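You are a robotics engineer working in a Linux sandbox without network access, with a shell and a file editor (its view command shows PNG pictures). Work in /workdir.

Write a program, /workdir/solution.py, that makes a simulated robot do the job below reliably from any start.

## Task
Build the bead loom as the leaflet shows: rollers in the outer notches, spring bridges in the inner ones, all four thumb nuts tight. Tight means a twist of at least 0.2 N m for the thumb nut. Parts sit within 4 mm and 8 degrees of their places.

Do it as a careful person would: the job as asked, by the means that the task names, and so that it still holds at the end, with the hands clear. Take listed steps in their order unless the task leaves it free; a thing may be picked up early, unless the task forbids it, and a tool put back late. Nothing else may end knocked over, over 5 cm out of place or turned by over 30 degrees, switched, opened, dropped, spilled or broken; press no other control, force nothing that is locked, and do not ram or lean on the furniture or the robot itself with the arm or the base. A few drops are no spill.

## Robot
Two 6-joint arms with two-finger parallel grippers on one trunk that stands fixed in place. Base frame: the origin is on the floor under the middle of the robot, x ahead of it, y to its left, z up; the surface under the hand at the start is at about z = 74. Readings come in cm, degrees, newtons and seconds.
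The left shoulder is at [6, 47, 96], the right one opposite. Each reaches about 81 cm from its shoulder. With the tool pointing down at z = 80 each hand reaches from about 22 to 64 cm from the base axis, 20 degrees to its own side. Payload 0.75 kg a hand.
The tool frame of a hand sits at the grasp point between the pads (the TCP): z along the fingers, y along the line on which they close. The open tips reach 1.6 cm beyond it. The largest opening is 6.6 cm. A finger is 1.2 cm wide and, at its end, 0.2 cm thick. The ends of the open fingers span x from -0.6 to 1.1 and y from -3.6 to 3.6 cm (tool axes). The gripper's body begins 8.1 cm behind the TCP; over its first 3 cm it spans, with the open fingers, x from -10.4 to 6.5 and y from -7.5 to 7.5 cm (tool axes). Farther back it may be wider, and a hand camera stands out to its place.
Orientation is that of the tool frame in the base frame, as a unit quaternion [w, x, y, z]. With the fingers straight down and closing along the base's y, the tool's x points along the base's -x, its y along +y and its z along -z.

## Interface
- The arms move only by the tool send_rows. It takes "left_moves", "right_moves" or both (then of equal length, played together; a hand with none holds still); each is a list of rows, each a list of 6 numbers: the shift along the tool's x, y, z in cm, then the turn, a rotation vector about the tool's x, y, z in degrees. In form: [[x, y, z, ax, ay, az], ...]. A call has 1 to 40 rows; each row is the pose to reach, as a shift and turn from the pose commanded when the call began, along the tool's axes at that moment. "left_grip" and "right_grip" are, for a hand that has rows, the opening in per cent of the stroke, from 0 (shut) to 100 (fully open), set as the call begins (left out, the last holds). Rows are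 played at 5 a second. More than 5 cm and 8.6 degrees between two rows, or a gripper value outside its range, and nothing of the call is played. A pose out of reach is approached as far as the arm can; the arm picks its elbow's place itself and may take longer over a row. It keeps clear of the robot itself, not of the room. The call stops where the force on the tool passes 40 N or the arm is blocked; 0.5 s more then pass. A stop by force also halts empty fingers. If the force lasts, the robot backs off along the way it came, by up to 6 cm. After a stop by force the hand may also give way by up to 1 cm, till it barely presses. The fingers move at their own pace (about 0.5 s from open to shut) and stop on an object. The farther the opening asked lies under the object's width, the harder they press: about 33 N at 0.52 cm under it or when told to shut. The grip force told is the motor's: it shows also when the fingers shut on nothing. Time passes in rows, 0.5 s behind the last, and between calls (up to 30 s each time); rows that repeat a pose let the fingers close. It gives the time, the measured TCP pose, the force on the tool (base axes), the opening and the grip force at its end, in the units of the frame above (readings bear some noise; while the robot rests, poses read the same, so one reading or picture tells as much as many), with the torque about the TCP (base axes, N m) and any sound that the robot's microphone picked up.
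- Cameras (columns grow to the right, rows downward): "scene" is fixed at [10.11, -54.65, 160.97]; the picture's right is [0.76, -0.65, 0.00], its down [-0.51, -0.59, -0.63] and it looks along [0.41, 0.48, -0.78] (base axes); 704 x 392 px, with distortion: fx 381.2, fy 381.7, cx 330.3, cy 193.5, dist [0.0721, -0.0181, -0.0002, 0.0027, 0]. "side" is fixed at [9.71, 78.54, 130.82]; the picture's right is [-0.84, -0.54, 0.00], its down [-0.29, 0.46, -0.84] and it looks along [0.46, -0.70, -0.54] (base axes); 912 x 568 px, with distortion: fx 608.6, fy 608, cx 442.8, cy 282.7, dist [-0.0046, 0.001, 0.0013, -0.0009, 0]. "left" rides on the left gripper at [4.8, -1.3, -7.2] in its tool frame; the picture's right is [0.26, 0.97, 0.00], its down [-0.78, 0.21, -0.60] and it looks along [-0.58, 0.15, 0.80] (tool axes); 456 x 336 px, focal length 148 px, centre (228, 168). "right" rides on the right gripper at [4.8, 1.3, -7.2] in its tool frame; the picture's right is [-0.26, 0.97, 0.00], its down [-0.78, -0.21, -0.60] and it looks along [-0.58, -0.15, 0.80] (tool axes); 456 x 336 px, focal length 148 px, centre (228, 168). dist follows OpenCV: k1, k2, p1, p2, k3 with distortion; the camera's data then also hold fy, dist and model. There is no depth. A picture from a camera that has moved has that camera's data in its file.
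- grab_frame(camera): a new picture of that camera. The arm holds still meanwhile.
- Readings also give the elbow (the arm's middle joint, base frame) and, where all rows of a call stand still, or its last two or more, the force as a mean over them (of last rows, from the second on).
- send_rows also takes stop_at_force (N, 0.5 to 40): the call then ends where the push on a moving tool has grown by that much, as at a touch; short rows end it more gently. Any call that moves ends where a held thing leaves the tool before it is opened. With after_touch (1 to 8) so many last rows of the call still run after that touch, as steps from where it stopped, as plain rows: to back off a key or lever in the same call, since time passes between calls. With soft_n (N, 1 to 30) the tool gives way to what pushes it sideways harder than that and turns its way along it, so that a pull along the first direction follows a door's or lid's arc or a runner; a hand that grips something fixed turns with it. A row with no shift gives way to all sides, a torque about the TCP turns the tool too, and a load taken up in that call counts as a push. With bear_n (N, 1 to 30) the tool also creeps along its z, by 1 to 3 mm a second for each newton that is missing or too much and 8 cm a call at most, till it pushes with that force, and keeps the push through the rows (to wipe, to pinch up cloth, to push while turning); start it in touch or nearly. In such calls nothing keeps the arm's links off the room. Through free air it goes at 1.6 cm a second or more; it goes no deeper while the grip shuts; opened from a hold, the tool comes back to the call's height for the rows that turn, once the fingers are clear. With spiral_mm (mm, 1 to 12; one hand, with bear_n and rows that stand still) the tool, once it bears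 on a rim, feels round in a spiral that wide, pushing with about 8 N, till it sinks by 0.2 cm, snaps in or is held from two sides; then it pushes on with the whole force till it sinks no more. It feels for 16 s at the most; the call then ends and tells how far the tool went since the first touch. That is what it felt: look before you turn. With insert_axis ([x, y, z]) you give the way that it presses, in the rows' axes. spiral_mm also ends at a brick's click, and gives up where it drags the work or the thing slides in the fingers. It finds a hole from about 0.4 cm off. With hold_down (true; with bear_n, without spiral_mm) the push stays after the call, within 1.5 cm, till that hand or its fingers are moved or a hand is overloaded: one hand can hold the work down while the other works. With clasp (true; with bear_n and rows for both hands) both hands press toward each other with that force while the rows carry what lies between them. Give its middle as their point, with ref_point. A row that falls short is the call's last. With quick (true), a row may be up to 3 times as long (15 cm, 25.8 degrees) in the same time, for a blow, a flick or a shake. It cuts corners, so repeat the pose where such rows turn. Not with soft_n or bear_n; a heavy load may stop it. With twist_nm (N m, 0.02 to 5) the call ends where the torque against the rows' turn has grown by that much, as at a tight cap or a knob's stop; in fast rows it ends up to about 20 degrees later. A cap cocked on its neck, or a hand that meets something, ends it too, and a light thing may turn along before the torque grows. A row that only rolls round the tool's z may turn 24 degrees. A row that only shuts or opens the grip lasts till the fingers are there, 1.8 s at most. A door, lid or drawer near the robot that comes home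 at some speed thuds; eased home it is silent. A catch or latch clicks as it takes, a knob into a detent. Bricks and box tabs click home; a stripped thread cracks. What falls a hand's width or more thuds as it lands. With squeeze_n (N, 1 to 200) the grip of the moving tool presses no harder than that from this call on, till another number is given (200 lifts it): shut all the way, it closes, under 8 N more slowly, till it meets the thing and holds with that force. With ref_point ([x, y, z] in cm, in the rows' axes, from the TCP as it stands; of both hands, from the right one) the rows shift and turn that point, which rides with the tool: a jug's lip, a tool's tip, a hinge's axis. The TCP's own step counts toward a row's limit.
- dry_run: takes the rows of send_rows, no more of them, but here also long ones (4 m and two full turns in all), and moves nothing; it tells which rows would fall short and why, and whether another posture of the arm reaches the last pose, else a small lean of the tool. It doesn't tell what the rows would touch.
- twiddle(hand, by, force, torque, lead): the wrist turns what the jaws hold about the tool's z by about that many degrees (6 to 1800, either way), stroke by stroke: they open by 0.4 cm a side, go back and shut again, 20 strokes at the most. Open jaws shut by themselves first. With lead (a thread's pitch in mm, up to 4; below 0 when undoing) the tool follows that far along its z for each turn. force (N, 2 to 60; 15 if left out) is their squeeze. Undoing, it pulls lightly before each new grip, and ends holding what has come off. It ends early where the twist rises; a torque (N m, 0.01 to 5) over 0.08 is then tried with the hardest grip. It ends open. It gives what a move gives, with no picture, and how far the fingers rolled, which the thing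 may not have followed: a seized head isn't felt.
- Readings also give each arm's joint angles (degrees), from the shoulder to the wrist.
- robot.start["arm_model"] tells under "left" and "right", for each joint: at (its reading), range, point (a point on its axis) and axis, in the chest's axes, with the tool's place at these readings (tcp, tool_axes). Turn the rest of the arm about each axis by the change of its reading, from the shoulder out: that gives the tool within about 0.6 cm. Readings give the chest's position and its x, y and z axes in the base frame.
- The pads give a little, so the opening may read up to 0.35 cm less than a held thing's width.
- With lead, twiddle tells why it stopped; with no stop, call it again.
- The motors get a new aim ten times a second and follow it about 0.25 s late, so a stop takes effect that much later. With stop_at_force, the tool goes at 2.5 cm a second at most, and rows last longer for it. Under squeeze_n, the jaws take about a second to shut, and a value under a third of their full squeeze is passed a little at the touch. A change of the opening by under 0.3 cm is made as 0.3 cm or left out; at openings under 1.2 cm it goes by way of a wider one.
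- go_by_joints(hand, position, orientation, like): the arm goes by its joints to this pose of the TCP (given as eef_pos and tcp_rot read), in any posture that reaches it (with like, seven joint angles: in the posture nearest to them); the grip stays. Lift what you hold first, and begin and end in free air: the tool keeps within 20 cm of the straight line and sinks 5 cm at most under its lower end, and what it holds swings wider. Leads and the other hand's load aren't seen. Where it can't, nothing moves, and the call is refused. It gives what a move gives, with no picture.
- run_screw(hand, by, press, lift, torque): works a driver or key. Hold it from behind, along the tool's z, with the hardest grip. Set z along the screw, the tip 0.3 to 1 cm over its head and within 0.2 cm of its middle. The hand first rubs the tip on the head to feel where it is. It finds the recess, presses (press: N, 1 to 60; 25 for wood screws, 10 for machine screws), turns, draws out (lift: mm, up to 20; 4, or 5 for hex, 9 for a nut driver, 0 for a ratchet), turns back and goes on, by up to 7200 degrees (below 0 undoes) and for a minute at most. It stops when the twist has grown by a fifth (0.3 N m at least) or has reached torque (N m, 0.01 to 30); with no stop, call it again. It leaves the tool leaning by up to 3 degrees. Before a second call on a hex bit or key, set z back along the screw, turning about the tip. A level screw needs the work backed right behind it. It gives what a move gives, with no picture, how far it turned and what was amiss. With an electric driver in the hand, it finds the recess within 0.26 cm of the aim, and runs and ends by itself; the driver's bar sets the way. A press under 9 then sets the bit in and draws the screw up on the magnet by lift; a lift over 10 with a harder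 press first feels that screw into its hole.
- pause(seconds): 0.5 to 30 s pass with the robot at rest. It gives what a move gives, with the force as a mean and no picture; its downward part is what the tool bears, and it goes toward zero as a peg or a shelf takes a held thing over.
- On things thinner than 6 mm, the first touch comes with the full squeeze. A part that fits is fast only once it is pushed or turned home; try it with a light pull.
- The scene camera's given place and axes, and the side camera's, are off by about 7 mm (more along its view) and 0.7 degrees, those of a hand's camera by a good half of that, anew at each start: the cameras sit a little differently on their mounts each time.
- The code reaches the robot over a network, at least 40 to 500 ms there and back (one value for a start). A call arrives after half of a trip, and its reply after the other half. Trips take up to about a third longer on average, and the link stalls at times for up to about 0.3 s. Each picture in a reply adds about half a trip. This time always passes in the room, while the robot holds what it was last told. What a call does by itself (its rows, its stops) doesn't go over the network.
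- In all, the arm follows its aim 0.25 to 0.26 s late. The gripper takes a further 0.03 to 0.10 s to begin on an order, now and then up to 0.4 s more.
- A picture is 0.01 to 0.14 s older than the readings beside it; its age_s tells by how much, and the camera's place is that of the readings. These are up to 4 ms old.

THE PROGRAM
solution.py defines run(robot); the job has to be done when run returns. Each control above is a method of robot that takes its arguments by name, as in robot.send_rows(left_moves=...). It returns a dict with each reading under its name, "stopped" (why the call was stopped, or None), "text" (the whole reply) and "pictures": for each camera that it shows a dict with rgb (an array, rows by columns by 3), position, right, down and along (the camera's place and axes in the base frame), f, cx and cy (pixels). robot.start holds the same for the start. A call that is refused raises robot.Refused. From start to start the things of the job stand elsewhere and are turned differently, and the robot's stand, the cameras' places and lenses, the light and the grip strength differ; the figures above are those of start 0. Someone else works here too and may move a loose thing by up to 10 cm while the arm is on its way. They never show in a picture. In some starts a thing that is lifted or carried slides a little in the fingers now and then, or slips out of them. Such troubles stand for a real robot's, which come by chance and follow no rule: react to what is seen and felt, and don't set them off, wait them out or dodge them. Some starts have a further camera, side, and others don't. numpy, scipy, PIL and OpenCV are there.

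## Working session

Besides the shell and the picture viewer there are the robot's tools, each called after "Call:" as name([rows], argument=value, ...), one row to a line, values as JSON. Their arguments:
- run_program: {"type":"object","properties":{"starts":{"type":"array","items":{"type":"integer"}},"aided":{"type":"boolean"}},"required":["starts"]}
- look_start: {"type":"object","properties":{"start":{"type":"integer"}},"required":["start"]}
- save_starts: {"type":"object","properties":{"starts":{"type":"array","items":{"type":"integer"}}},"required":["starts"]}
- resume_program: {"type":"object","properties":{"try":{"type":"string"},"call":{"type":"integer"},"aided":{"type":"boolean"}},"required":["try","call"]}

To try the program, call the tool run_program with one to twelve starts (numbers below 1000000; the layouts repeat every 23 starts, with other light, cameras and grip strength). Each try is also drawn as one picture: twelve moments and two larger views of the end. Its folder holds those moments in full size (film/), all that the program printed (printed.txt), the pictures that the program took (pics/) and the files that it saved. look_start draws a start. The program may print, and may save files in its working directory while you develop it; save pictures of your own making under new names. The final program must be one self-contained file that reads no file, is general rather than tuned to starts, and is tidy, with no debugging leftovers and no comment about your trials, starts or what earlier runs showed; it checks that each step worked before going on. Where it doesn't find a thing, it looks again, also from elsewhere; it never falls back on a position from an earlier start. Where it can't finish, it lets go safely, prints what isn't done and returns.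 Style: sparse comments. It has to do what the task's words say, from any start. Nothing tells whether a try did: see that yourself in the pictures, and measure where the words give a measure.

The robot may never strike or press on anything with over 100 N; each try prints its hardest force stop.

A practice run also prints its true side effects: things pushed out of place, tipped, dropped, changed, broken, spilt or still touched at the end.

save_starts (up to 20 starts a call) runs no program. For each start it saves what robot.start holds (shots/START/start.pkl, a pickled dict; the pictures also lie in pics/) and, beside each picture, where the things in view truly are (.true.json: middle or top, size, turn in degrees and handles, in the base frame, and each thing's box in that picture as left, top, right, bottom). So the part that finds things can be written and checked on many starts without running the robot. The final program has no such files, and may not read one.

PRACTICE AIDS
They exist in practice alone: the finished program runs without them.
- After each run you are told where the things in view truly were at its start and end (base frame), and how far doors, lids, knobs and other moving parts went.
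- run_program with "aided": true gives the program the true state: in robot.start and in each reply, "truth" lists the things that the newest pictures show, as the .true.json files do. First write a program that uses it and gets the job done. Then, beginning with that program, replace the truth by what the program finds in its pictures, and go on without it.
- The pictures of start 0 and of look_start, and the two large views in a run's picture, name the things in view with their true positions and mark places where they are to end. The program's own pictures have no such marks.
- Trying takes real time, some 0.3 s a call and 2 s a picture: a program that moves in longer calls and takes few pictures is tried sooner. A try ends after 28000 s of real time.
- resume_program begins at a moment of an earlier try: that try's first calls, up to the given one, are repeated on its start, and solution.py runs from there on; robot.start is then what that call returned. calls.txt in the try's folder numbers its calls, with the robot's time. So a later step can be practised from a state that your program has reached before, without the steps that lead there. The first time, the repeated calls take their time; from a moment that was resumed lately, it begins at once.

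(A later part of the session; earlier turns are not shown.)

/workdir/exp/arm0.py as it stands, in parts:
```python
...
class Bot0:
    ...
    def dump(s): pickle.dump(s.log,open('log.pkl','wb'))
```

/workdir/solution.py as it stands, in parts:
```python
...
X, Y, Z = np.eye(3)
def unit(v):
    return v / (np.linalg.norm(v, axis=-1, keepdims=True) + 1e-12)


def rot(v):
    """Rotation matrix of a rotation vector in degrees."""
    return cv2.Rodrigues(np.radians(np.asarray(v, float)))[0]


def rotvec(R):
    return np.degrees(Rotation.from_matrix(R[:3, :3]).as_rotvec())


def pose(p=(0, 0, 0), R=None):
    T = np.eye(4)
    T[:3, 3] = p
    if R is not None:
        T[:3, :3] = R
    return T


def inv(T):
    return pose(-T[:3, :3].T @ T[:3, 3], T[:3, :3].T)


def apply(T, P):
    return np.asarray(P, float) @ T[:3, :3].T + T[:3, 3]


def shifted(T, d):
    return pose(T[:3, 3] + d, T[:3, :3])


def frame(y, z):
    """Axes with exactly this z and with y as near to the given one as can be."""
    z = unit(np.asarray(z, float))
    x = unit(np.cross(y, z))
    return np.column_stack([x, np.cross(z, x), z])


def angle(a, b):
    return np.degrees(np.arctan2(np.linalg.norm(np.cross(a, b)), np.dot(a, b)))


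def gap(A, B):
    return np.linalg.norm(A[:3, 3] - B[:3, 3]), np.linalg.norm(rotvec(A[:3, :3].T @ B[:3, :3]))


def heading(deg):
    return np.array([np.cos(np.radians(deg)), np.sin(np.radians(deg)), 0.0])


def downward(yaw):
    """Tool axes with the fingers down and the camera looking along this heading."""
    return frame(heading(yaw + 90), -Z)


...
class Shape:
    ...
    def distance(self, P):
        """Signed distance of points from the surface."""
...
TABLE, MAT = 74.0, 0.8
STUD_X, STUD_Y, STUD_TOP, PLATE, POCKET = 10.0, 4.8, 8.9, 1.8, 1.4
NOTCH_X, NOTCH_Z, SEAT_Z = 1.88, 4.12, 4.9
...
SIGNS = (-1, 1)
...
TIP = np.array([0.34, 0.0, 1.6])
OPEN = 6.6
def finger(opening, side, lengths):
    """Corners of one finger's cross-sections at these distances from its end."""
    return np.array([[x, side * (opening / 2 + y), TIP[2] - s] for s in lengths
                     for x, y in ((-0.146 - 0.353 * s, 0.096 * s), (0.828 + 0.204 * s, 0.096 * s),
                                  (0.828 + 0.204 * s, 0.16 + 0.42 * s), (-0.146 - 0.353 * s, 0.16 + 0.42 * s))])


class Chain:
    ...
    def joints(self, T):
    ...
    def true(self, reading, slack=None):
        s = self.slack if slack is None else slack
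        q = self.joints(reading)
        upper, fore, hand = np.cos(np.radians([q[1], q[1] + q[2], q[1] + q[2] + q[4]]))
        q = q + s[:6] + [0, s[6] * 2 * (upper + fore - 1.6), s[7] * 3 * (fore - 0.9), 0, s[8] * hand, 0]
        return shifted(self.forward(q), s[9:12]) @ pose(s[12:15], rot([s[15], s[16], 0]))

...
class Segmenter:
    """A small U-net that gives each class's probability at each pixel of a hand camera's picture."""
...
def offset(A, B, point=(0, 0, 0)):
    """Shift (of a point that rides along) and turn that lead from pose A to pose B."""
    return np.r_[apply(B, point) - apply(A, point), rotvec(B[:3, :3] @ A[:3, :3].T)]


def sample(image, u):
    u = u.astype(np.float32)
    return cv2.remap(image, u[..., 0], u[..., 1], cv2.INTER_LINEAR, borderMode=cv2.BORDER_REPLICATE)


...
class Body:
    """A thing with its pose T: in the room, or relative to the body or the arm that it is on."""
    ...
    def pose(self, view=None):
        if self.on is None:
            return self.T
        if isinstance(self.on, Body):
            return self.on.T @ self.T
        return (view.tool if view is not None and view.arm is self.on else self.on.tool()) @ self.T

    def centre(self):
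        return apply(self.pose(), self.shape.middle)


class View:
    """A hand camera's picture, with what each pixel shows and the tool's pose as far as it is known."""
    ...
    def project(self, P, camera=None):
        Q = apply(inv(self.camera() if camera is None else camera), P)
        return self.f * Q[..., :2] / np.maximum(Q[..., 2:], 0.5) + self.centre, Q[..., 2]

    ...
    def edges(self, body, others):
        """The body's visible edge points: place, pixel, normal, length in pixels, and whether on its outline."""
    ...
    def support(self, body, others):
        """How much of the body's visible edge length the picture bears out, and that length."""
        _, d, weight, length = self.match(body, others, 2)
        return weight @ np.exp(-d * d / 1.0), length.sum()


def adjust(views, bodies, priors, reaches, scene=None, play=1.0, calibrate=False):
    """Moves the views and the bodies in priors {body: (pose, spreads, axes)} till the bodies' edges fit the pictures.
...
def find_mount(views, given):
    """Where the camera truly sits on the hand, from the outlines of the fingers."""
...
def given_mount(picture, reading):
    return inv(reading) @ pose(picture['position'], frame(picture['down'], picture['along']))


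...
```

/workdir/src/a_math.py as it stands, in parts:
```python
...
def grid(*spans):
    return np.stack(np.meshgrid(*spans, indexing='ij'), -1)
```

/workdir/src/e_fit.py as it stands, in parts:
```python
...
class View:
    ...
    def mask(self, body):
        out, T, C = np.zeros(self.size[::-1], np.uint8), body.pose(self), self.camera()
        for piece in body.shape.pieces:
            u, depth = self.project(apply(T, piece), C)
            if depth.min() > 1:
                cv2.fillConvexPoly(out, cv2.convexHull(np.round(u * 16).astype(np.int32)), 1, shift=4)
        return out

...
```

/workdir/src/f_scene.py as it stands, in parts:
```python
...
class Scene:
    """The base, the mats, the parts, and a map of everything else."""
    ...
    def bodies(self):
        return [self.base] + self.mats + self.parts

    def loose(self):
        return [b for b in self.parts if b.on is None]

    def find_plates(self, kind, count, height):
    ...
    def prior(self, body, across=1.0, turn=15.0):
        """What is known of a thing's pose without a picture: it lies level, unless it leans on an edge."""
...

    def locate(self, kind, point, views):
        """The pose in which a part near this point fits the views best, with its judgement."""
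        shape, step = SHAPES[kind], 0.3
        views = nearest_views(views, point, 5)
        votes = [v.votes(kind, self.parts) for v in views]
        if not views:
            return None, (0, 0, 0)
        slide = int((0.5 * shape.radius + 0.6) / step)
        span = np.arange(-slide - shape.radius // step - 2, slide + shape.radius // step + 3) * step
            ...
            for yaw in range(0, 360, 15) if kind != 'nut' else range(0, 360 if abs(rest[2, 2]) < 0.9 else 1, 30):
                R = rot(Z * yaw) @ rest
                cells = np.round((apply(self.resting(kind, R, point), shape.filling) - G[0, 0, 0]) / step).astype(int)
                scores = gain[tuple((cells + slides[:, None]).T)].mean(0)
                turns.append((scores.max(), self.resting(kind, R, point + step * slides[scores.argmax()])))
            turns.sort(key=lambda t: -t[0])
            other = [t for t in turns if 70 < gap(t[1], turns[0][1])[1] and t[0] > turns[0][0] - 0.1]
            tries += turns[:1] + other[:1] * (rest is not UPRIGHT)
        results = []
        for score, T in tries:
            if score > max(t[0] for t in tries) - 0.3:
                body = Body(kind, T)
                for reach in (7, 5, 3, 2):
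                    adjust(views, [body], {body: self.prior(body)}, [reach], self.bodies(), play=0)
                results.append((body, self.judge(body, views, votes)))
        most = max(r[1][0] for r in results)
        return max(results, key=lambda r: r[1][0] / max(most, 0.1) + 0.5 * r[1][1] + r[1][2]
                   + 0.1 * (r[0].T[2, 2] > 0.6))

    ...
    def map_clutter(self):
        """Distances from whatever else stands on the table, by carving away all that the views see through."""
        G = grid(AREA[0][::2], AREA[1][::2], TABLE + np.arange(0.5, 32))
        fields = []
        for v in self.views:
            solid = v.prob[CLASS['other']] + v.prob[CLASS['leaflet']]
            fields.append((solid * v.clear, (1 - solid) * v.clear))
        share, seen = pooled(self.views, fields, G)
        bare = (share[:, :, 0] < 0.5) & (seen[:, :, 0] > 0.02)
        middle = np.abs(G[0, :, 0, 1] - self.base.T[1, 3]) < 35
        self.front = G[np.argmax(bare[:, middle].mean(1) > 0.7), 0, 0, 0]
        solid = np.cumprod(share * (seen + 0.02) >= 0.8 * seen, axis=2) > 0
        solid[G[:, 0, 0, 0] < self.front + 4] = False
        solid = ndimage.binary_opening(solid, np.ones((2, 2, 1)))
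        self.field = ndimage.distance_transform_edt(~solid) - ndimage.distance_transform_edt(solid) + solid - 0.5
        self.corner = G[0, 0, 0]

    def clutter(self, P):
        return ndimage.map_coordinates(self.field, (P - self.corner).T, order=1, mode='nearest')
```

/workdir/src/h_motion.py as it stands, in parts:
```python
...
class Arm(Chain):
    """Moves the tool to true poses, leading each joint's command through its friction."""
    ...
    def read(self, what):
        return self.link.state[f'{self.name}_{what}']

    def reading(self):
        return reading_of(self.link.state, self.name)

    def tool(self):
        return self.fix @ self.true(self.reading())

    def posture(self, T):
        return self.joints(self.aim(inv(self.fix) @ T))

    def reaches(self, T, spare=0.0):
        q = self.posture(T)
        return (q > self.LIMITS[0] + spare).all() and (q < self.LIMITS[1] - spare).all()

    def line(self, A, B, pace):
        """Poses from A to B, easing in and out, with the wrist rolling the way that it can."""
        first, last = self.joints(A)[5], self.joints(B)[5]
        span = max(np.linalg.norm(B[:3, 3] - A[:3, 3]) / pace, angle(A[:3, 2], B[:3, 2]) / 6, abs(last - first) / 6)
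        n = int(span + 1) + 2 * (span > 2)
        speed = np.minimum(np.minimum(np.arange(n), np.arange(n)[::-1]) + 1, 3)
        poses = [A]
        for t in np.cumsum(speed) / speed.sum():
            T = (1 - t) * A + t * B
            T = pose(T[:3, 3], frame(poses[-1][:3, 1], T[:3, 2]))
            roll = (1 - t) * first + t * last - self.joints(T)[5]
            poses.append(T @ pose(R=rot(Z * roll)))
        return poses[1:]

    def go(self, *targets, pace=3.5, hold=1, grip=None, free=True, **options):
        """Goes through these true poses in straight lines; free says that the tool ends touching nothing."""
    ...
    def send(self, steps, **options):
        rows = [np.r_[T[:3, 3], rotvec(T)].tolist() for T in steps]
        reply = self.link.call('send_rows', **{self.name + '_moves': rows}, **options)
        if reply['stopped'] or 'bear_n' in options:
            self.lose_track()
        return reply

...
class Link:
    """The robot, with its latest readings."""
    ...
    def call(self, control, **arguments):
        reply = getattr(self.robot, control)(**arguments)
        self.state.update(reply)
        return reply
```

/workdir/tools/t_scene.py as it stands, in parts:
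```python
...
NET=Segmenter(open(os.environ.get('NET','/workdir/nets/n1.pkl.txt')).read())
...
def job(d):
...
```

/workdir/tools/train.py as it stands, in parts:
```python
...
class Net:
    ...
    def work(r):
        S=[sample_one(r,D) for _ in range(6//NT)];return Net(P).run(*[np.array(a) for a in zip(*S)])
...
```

View /workdir/view/m.png

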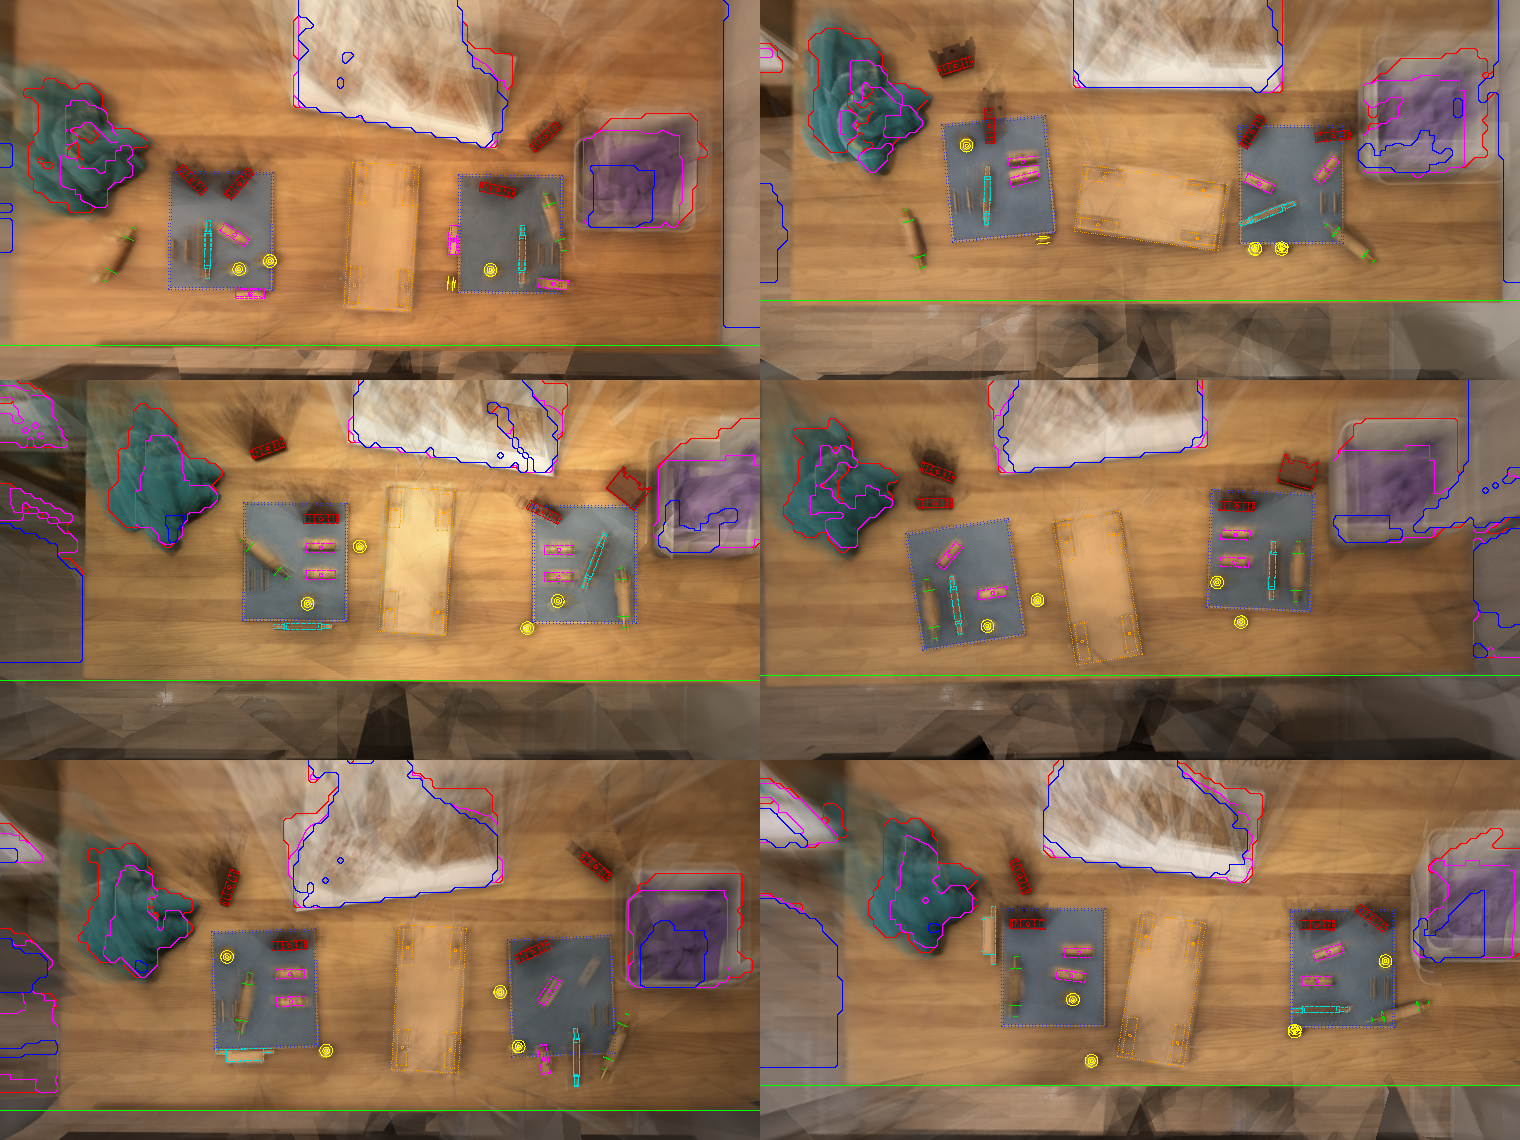

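```bash
cd /workdir
python3 - <<'EOF'
s=open('src/f_scene.py').read()
s=s.replace("def locate(self, kind, point, views):","def locate(self, kind, point, views, guess=None):")
s=s.replace("""        results = []
        for score, T in tries:""","""        results = []
        tries += [] if guess is None else [(max(t[0] for t in tries), guess)]
        for score, T in tries:""")
s=s.replace("""        self.field = ndimage""","""        solid[:, :, 3:] = ndimage.binary_dilation(solid[:, :, 3:], ndimage.generate_binary_structure(2, 1)[..., None])
        self.field = ndimage""")
s+='''
    def room(self, P, skip=None):
        """How far each of these points is from everything but the part that is skipped."""
        d = np.minimum(P[:, 2] - TABLE, self.clutter(P))
        for body in self.bodies():
            if body is not skip and not isinstance(body.on, Chain):
                Q = apply(inv(body.pose()), P)
                near = np.maximum(body.shape.low - Q, Q - body.shape.high).max(1) < np.minimum(d, 5)
                if near.any():
                    d[near] = np.minimum(d[near], body.shape.distance(Q[near]))
        return d

    def in_sight(self, body, view):
        """The share of a part's picture that is its own kind, or None where the view doesn't tell."""
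        u, depth = view.project(apply(body.pose(view), body.shape.filling))
        pro, contra = (sample(f, u[None])[0] * view.inside(u, depth) for f in view.votes(body.kind))
        return pro.sum() / (pro + contra).sum() if (pro + contra).mean() > 0.5 and depth.max() < 35 else None

    def update(self, view):
        """Fits a new view, and with it the things that it shows; forgets loose parts that aren't there."""
        seen = {b: self.in_sight(b, view) for b in self.loose()}
        self.parts = [b for b in self.parts if seen.get(b) is None or seen[b] > 0.2]
        priors = {b: self.prior(b, 0.2, 3) for b in self.loose() if seen[b] is not None}
        priors[self.base] = self.prior(self.base, 0.5, 3)
        priors.update({m: self.prior(m, 0.1, 0.3) for m in self.mats})
        adjust([view], list(priors), priors, [8, 5, 3, 2, 2], self.bodies())
'''
open('src/f_scene.py','w').write(s)
EOF
cat > src/g_plan.py <<'EOF'


# ---------------------------------------------------------------- grasps

def hand_points(opening):
    """Points on the fingers and the gripper's body, each with the room that it needs."""
    rings = np.vstack([finger(opening, s, (0, 0.4, 0.8, 1.3, 1.9, 2.6, 3.3, 4.1, 5.0)) for s in SIGNS]).reshape(-1, 4, 3)
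    fingers = np.vstack([(1 - t) * rings + t * np.roll(rings, 1, 1) for t in (0, 1 / 3, 2 / 3)]).reshape(-1, 3)
    knuckles = grid(np.linspace(-2.5, 3, 5), [s * (opening / 2 + y) for s in SIGNS for y in (0.7, 2.4)], [-4.5, -6.3])
    body = [grid(np.linspace(-3, 3, 5), np.linspace(-7.5, 7.5, 11), [-8.1]), grid([-3, 3], [-7.5, 7.5], [-11]),
            grid(np.linspace(-10.4, -4, 5), np.linspace(-3, 3, 5), [-8.1]), grid([-10.4], [-3, 3], [-12]),
            grid([4.5, 6.5], np.linspace(-3, 3, 5), [-7.0]), grid([-4, 0, 4], [-4, 0, 4], [-15, -20, -24])]
    P = np.vstack([fingers] + [b.reshape(-1, 3) for b in [knuckles] + body])
    return P, np.clip(0.1 + 0.07 * (TIP[2] - P[:, 2]), 0, 0.7)


class Grasp:
    """The tool's pose on a part, with the width that it closes on, its opening before, and how awkward it is."""

    def __init__(self, T, width, opening, cost):
        self.T, self.width, self.opening, self.cost = T, width, opening, cost


def pinches(kind):
    """Closing axis, width, play of the open jaws, the fingertips' places, and cost of each way to pinch a part."""
    if kind == 'cheek':
        yield Y, 1.8, 1.6, [(0, 0, 3.0)], 0
        yield Y, 1.8, 1.6, [(x, 0, z) for x in (-1.8, 1.8) for z in (2.4, 3.6)] + [(0, 0, 3.9), (0, 0, 1.6)], 6
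        yield Z, SEAT_Z, 1.3, [(x, y, SEAT_Z / 2) for x in (-0.6, 0.6) for y in (-0.3, 0.3)], 5
        yield X, 1.14, 0.6, [(x, y, 4.45) for x in (-2.93, 2.93) for y in (-0.3, 0, 0.3)], 25
    elif kind == 'roller':
        yield Y, 2.2, 1.2, [(0, 0, -0.4)], 0
        yield Y, 2.2, 1.0, [(x, 0, -0.3) for x in (-2, -1, 1, 2)], 6
    elif kind == 'bridge':
        yield Y, 1.2, 1.4, [(0, 0, 1.2)], 0
        yield Y, 1.2, 1.0, [(x, 0, 1.4) for x in (-2, -1, 1, 2)], 6
        yield Z, 2.9, 1.2, [(x, y, 1.45) for x in (-2.4, 2.4) for y in (-0.3, 0.3)], 5
    elif kind == 'bar':
        yield Y, 1.8, 1.3, [(0, 0, 0.25), (0, 0, 0.85)], 0
        yield Y, 1.8, 0.9, [(x, 0, 0.55) for x in (-0.4, 0, 0.4)], 6
        yield X, 5.8, 0.8, [(0, 0, 0.55)], 10
    elif kind == 'nut':
        for yaw in range(0, 180, 15):
            yield heading(yaw), 2.54, 1.2, [(0, 0, 0.5)], 0
            yield heading(yaw), 2.54, 0.9, [(0, 0, 0.8)], 6
    else:
        for yaw in range(0, 180, 15):
            yield heading(yaw), 0.5, 2.5, [(s * STUD_X, t * STUD_Y, 5.5) for s in SIGNS for t in SIGNS], 0


def grasps(kind, R, most_tilt):
    """The grasps that come from above at a part with these axes."""
    down = -R[2]
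    for axis, width, play, tips, cost in pinches(kind):
        slope = 90 - angle(axis, down)
        if abs(slope) > 42:
            continue
        start = min((d for d in np.r_[np.eye(3), -np.eye(3), np.cross([Z, -Z], axis)] if abs(d @ axis) < 0.01 < d @ d),
                    key=lambda d: angle(d, down))
        skews = (0, -12 * np.sign(slope), -24 * np.sign(slope)) if abs(slope) > 8 else (0,)
        for pitch, skew, sign in itertools.product(range(-70, 71, 10), skews, SIGNS):
            A = frame(sign * axis, rot(axis * pitch) @ start) @ rot(X * sign * skew)
            if angle(A[:, 2], down) <= most_tilt:
                for tip in tips:
                    T = pose(tip - A @ (TIP * [kind != 'nut', 1, 1] + 0.1 * X * (kind == 'nut')), A)
                    yield Grasp(T, width, min(width + play, OPEN), cost + 0.6 * abs(skew))


def tilt(T):
    return angle(T[:3, 2], -Z)


def crowding(scene, T, opening, part, part_pose):
    """The cost of the little room that the hand has at this pose and on its way down to it."""
    P, need = hand_points(opening)
    P = apply(T, P)
    P, need = np.vstack([P, P + 1.5 * Z, P + 4 * Z]), np.tile(need, 3)
    own = part.shape.distance(apply(inv(part_pose), P)) + 0.15
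    spare = (np.minimum(scene.room(P, part), own) - need).min()
    return np.inf if spare < -0.25 else 100 * max(0.1 - spare, 0) + 6 * max(0.6 - spare, 0)
EOF
cat > src/i_job.py <<'EOF'


# ---------------------------------------------------------------- the job

class Trouble(Exception):
    """A step did not work."""


class Seat:
    """A part's place on the base."""

    def __init__(self, kind, x, y, z):
        self.kind, self.part = kind, None
        self.T = pose((x, y, z), rot(Z * 90 * (y == 0)))


def all_seats():
    studs = [(s * STUD_X, t * STUD_Y) for s in SIGNS for t in SIGNS]
    return ([Seat('cheek', x, y, POCKET) for x, y in studs]
            + [Seat('roller', s * (STUD_X + NOTCH_X), 0, POCKET + NOTCH_Z + 0.39) for s in SIGNS]
            + [Seat('bridge', s * (STUD_X - NOTCH_X), 0, POCKET + NOTCH_Z) for s in SIGNS]
            + [Seat('bar', x, y, POCKET + SEAT_Z) for x, y in studs]
            + [Seat('nut', x, y, POCKET + SEAT_Z + 1.1) for x, y in studs])


# x, y (on the arm's own side), z, heading (outward) and forward tilt of the views that survey the table
SURVEY = [(30, 40, 97, 0, 0), (34, 24, 92, 65, 0), (46, 42, 93, 75, 0), (53, 42, 94, 0, 20), (44, 36, 92, -10, 8),
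          (50, 28, 93, -90, 0), (44, 15, 92, -90, 10), (36, 8, 92, -25, 10), (33, 20, 90, -10, 0)]
SAFE = TABLE + STUD_TOP + 1.8


class Job:
    def __init__(self, robot):
        self.link, self.segment = Link(robot), Segmenter(WEIGHTS)
        self.arms = [Arm(self.link, name) for name in ('left', 'right')]
        self.seats, self.scene = all_seats(), None

    # ---- looking

    def picture(self, arm):
        picture = self.link.call('grab_frame', camera=arm.name)['pictures'][arm.name]
        if arm.mount is None:
            arm.mount = given_mount(picture, arm.reading())
        return View(picture, arm, arm.reading(), arm.read('opening'), self.segment(picture['rgb']))

    def survey(self):
        views = []
        for arm in self.arms:
            arm.go(arm.home(), grip=OPEN)
        for arm in self.arms:
            own = []
            for x, y, z, yaw, lean in SURVEY:
                arm.go(pose([x, arm.side * y, z], downward(arm.side * yaw) @ rot(Y * -lean)))
                own.append(self.picture(arm))
            arm.go(arm.home())
            arm.mount = find_mount(own, arm.mount)
            views += own
        self.scene = Scene(views)

    def look(self, arm):
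        view = self.picture(arm)
        self.scene.update(view)
        arm.fix = view.tool @ inv(arm.true(view.reading))
        if arm.held:
            self.refit_held(arm.held, view)
        return view

    def refit_held(self, part, view):
        votes = [view.votes(part.kind)]
        tries = [Body(part.kind, pose(TIP + [x, 0, z], rot(Y * pitch)) @ pose(-TIP) @ part.T, part.on)
                 for x in (0, -0.4, 0.4) for z in (0, -0.4, 0.4) for pitch in (0, -12, 12)]
        pro, contra = votes[0]
        tries.sort(key=lambda b: (contra - pro)[view.mask(b) > 0].sum())
        results = []
        for body in [Body(part.kind, part.T, part.on)] + tries[:2]:
            adjust([view], [body], {body: (part.T, [0.4, 0.06, 0.4, 1.5, 8, 1.5], view.tool[:3, :3])},
                   [6, 4, 3, 2, 2], play=0)
            found, length = view.support(body, [])
            results.append((found - 0.4 * length, body.T))
        part.T = max(results, key=lambda r: r[0])[1]

    # ---- getting about

    def envelope(self, arm, opening):
        P, need = hand_points(opening)
        if arm.held:
            P = np.vstack([P, apply(arm.held.T, arm.held.shape.edges[::4, :3])])
        return P, np.r_[need, np.full(len(P) - len(need), 0.3)]

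    def travel(self, arm, T, grip=None):
        """Takes the hand to a pose: straight where the way is clear, else over the top of everything."""
        if grip is None:
            P, need = self.envelope(arm, arm.read('opening'))
        else:
            P, need = self.envelope(arm, max(grip, arm.read('opening')))
        for other in self.arms:
            if other is not arm and gap(other.tool(), other.home())[0] > 5 and arm.side * T[1, 3] < 30:
                self.travel(other, other.home())
        A = arm.tool()

        def raised(B):
            return arm.within_reach(shifted(B, Z * max(SAFE - apply(B, P)[:, 2].min(), 0)))

        def spare(stops):
            poses = [B for a, b in zip(stops, stops[1:]) for B in arm.line(a, b, 3)]
            return (self.scene.room(np.vstack([apply(B, P) for B in poses])).reshape(len(poses), -1) - need).min()

        back = raised(pose(0.5 * (A + T)[:3, 3] * [0, 1, 1] + [38, 0, 2], downward(-20 * arm.side)))
        if spare([A, T]) > 0.6:
            stops = [T]
        else:
            stops = [raised(A), raised(T)]
            if spare(stops) < min(0, spare([stops[0], back, stops[1]]) - 1):
                stops.insert(1, back)
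            stops.append(T)
        stops = [b for a, b in zip([A] + stops, stops) if b is stops[-1] or max(gap(a, b)) > 0.3]
        if grip is not None and len(stops) > 1:
            arm.go(stops.pop(0), hold=0)
        reply = arm.go(*stops, grip=grip, pace=2.5 if arm.held else 3.5)
        if reply['stopped']:
            raise Trouble('the hand was stopped on its way: ' + reply['stopped'])

    # ---- picking up

    def seat_poses(self, seat):
        """The poses in which a part sits right in this seat."""
        turns = range(0, 360, 15 if seat.kind == 'nut' else 180)
        return [self.scene.base.T @ seat.T @ pose(R=rot(Z * turn)) for turn in turns]

    def plan(self, arm, part, places, most_tilt, tilt_cost):
        """The cheapest grasp that both takes the part and puts it in one of these places: cost, grasp, place."""
        options = []
        for g in grasps(part.kind, part.T[:3, :3], 62):
            A = part.T @ g.T
            first = arm.strain(A) + g.cost + 0.25 * tilt(A) + 0.004 * tilt(A) ** 2
            if np.isfinite(first):
                for extra, place in places:
                    B = place @ g.T
                    if -B[2, 2] > np.cos(np.radians(most_tilt)):
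                        options.append((first + extra + tilt_cost * tilt(B) + arm.strain(B), g, place))
        best, at_source = (np.inf, None, None), {}
        for cost, g, place in sorted(options, key=lambda o: o[0]):
            if cost >= best[0]:
                break
            if g not in at_source:
                at_source[g] = crowding(self.scene, part.T @ g.T, g.opening, part, part.T)
            if cost + at_source[g] < best[0]:
                cost += at_source[g] + crowding(self.scene, place @ g.T, g.width + 0.8, part, place)
                best = min(best, (cost, g, place), key=lambda o: o[0])
        return best

    def inspect(self, arm, part, T):
        """Looks at a part from just over a grasp and fits it anew."""
        P, need = hand_points(OPEN)
        spot = arm.within_reach(shifted(T, 4 * Z - 4 * T[:3, 2]))
        while (self.scene.room(apply(spot, P)) - need).min() < 0.6 and spot[2, 3] < SAFE + 4:
            spot = arm.within_reach(shifted(spot, Z))
        self.travel(arm, spot, OPEN)
        view = self.look(arm)
        if part not in self.scene.parts:
            raise Trouble(f'the {part.kind} is no longer where it was')
        self.scene.parts.remove(part)
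        body, (_, fill, edges) = self.scene.locate(part.kind, part.centre(), [view], part.T)
        if fill < 0.5 or edges < 0.3:
            raise Trouble(f'the {part.kind} does not look as it should')
        part.T = body.T
        self.scene.parts.append(part)

    def take(self, arm, part, g):
        T = part.T @ g.T
        self.travel(arm, arm.within_reach(shifted(T, 2.5 * Z)), g.opening)
        arm.settle(shifted(T, 1.5 * Z), 0.15)
        arm.go(T, pace=0.8)
        if abs(arm.error(T)[2]) > 0.12:
            arm.go(T)
        if arm.error(T)[2] > 0.5:
            raise Trouble(f'the fingers do not get down to the {part.kind}')
        inside = inv(arm.tool()) @ part.T
        arm.grip(0)
        if not g.width - 0.5 < arm.read('opening') < g.width + 0.6:
            raise Trouble(f'the fingers did not close on the {part.kind}')
        axis = max(np.r_[inside[:3, :3].T, -inside[:3, :3].T], key=Y.dot) if part.kind != 'nut' else \
            unit(Y - inside[:3, 2] * inside[1, 2])
        pinch = apply(inside @ g.T, TIP)
        part.T = pose(pinch * [1, 0, 1], rot(unit(np.cross(axis, Y)) * angle(axis, Y))) @ pose(-pinch) @ inside
        part.on, arm.held = arm, part
        arm.go(arm.within_reach(shifted(arm.tool(), 3 * Z)), pace=1.5)

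    def release(self, arm, opening):
        arm.grip(opening)
        part, arm.held = arm.held, None
        part.T, part.on = part.pose(), None
        arm.go(arm.within_reach(shifted(arm.tool(), 3 * Z)), pace=1.2)
EOF
python3 - <<'EOF'
s=open('/workdir/src/h_motion.py').read()
a=s.index("    def reaches(self");b=s.index("    def line(self")
s=s[:a]+'''    def home(self):
        return pose([32, 40 * self.side, 98], downward(0))

    def strain(self, T):
        """The cost of a pose near the arm's limits; inf beyond them."""
        q = self.joints(T) - self.slack[:6]
        spare = np.minimum(q - self.LIMITS[0], self.LIMITS[1] - q)
        return np.inf if spare.min() < 0 else 0.5 * np.maximum(15 - spare, 0).sum() + 0.03 * abs(q[3])

    def within_reach(self, T):
        toward = unit((self.shoulder - T[:3, 3]) * [1, 1, 0])
        while self.posture(T)[2] < self.LIMITS[0, 2] - 4:
            T = shifted(T, 0.25 * toward)
        return T

    def error(self, T, point=TIP):
        return apply(self.tool(), point) - apply(T, point)

    def settle(self, T, within, point=TIP, tries=3):
        """Goes to a pose, and again till this point of the tool is that near its place across."""
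        for _ in range(tries):
            self.go(T, pace=1.0, hold=0)
            error = self.error(T, point)
            if np.hypot(*error[:2]) < within and abs(error[2]) < 0.25:
                break

    def grip(self, opening):
        self.send([np.eye(4)], **{self.name + '_grip': float(np.clip(100 * opening / OPEN, 0, 100))})

'''+s[b:]
open('/workdir/src/h_motion.py','w').write(s)
EOF
cat > exp/dev.py <<'EOF'


# ======== development logging
import pickle, time, traceback
np.set_printoptions(precision=2,suppress=True,linewidth=250)
LOG=[];DEV={'n':0}
def say(*a): print('[%d %.0fs]'%(DEV['n'],DEV['job'].link.state['clock']),*a)
def snap(job,view):
    if job.scene is None: return None
    return [(b.kind,b.pose(view).copy(),'held' if isinstance(b.on,Chain) else 'seat' if b.on else '') for b in job.scene.bodies()]
def _wrap(cls,name):
    def deco(f):
        old=getattr(cls,name);setattr(cls,name,lambda s,*a,**k:f(old,s,*a,**k))
    return deco
@_wrap(Link,'call')
def _(old,s,control,**k):
    r=old(s,control,**k);DEV['n']+=1;DEV['last']=r
    if control!='grab_frame' and (r['stopped'] or control!='send_rows' or 'bear_n' in k): say('  >',control,{a:b for a,b in k.items() if 'moves' not in a},'STOP:',r['stopped'],'|',' / '.join(l for l in r['text'].split('\n') if not l.startswith(('left','right','chest','clock'))))
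    return r
@_wrap(Job,'__init__')
def _(old,s,robot): DEV['job']=s;old(s,robot)
@_wrap(Job,'picture')
def _(old,s,arm):
    v=old(s,arm);r=DEV['last'];v.entry=dict(n=DEV['n'],cam=arm.name,pic=r['pictures'][arm.name],truth=r.get('truth'),state={k:x for k,x in s.link.state.items() if k not in('pictures','truth','text')});LOG.append(v.entry);return v
def keep(job,v): v.entry.update(tool=v.tool.copy(),mount=v.arm.mount,slack=v.arm.slack.copy(),bodies=snap(job,v))
@_wrap(Job,'survey')
def _(old,s,*a):
    old(s,*a)
    for v in s.scene.views:
        if 'tool' not in v.entry: keep(s,v)
    say('survey',len(s.scene.parts),'base',s.scene.base.T[:2,3],rotvec(s.scene.base.T)[2].round(1),'front',s.scene.front,[a.slack[:6] for a in s.arms])
@_wrap(Job,'look')
def _(old,s,arm,*a,**k):
    v=old(s,arm,*a,**k);keep(s,v);DEV['view']=v;return v
@_wrap(Job,'inspect')
def _(old,s,arm,part,*a):
    T=part.T
    try: return old(s,arm,part,*a)
    finally:
        if 'view' in DEV: keep(s,DEV['view']);say('inspect',part.kind,part.centre(),'up',part.T[2,:3],'moved',np.round(gap(T,part.T),2),'fix',offset(arm.true(arm.reading()),arm.tool(),TIP))
@_wrap(Job,'refit_held')
def _(old,s,part,view):
    T=part.T;old(s,part,view);say('  held',offset(T,part.T,part.shape.middle),'support',np.round(view.support(part,[]),0),'open',view.opening)
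@_wrap(Job,'take')
def _(old,s,arm,part,g):
    say('take',arm.name,part.kind,'tilt %.0f'%tilt(part.T@g.T),'cost',g.cost,'q',arm.joints(part.T@g.T).round());old(s,arm,part,g);say('  took: open',arm.read('opening'))
_run=run
def run(robot):
    try: _run(robot)
    except Exception: traceback.print_exc();print(traceback.format_exc()[-300:])
    finally: pickle.dump(LOG,open('log.pkl','wb'))
EOF
cat > build.sh <<'EOF'
#!/bin/bash
# build.sh [extra files]: solution.py = src + weights + extras
cd /workdir
{ cat src/[a-y]_*.py; printf '\n\n# the segmenter'"'"'s weights\nWEIGHTS = """\n'; fold -w 120 ${NET:-nets/net.txt}; printf '\n"""\n'; for f in "$@"; do cat $f; done; } > solution.py
python3 -c "compile(open('solution.py').read(),'s','exec')" && wc -c solution.py
EOF
chmod +x build.sh; cp nets/n1.pkl.txt nets/net.txt
cat > exp/e1.py <<'EOF'
def run(robot):
    J=Job(robot);J.survey();S=J.scene;base=S.base
    def pr(arm,tag,T=None): say(tag,'' if T is None else arm.error(T),'F',arm.read('wrist_force'),'M',arm.read('wrist_torque'),'open',arm.read('opening'))
    # rigid drag by one stud
    yaw=rotvec(base.T)[2];goal=90 if yaw>0 else -90;mid=np.mean([m.T[1,3] for m in S.mats]);p0=base.T[:3,3];p1=np.array([max(S.front+9,38),mid,74])
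    for rep in range(2):
        yaw=rotvec(base.T)[2];p0=base.T[:3,3]
        path=[pose(p0+(p1-p0)*t,rot(Z*(yaw+(goal-yaw)*t))) for t in np.linspace(0,1,7)];best=(np.inf,)
        for arm in J.arms:
            for g in grasps('base',base.T[:3,:3],31):
                c=max(arm.strain(B@g.T) for B in path)+.5*tilt(base.T@g.T);q=np.array([arm.joints(B@g.T)[5] for B in path])
                if c<best[0] and abs(np.diff(q)).max()<90:
                    c+=crowding(S,base.T@g.T,g.opening,base,base.T)
                    if c<best[0]: best=(c,arm,g)
        c,arm,g=best;J.travel(arm,arm.within_reach(shifted(base.T@g.T,6*Z)),OPEN);J.look(arm);T=base.T@g.T
        arm.settle(shifted(T,4.5*Z),.2);arm.go(T,grip=g.opening,pace=1.5);pr(arm,'at stud',T);arm.grip(0);pr(arm,'shut',T)
        arm.go(*[B@g.T for B in path[1:]],pace=1.5,free=False);pr(arm,'dragged',path[-1]@g.T);arm.grip(3);pr(arm,'opened',path[-1]@g.T)
        arm.go(arm.within_reach(shifted(arm.tool(),9*Z)));arm.grip(OPEN);v=J.picture(arm);J.travel(arm,pose([p1[0]-2,mid+arm.side*10,93],downward(-90*arm.side)));w=J.picture(arm)
        old=base.T;b,=S.find_plates.__func__(type('o',(),{'views':[v,w]}),'base',1,PLATE);base.T=b.T
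        for r in(14,10,7,5,3,2): adjust([v,w],[base],{base:S.prior(base,3)},[r],S.bodies())
        say('base from',p0[:2],round(yaw),'to',base.T[:2,3],rotvec(base.T)[2].round(1),'wanted',p1[:2],goal);goal=90 if rotvec(base.T)[2]>0 else -90
    for k,seat in enumerate(J.seats[:4]):
        arm=min(J.arms,key=lambda a:np.linalg.norm(a.shoulder-J.seat_poses(seat)[0][:3,3]))
        t=time.time();P=[(J.plan(arm,p,[(0,T) for T in J.seat_poses(seat)],31,1.),p) for p in S.loose() if p.kind=='cheek'];(c,g,place),part=min(P,key=lambda o:o[0][0]);say('plan',[round(o[0][0],1) for o in P],'%.1fs'%(time.time()-t))
        if g is None: continue
        J.inspect(arm,part,part.T@g.T);c,g,place=J.plan(arm,part,[(0,T) for T in J.seat_poses(seat)],31,1.);J.take(arm,part,g);local=inv(base.T)@place
        at=lambda h: base.T@pose(Z*(STUD_TOP-POCKET+h))@local@inv(part.T)
        J.travel(arm,at(1.5));arm.settle(at(1.2),.15);J.look(arm);tip=part.T[:3,3]
        arm.settle(at(.4),.07,tip,6);say('above',arm.error(at(0),tip))
        off=[[0,0,0],[.25,0,0],[0,0,0],[0,.15,0]][k]
        if k%2: arm.go(shifted(at(.4),off))
        for h in(-.2,-.7,-1.2):
            arm.go(shifted(at(h),off),pace=.3,free=False);say('  h',h,arm.error(at(0),tip),'F',arm.read('wrist_force'))
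        if arm.error(at(0),tip)[2]>-.6:
            ax=(arm.tool()[:3,:3].T@-Z).tolist();arm.send([np.eye(4)]*2,bear_n=8,spiral_mm=5,insert_axis=ax);say('  spiral',arm.error(at(0),tip),'F',arm.read('wrist_force'))
        if arm.error(at(0),tip)[2]<-.6:
            for h in(-6.5,-7.2,-7.7,-8.2):
                arm.go(at(h),pace=1.2,free=False);say('  h',h,arm.error(at(0),tip),'F',arm.read('wrist_force'))
            arm.go(at(-7.6),free=False);J.look(arm);J.release(arm,g.width+1.2);part.on,part.T=base,local;J.travel(arm,shifted(arm.tool(),5*Z),OPEN);J.look(arm)
        else:
            arm.go(at(1.2));J.look(arm);return
EOF
./build.sh exp/e1.py exp/dev.py
```

```text
166226 solution.py
```

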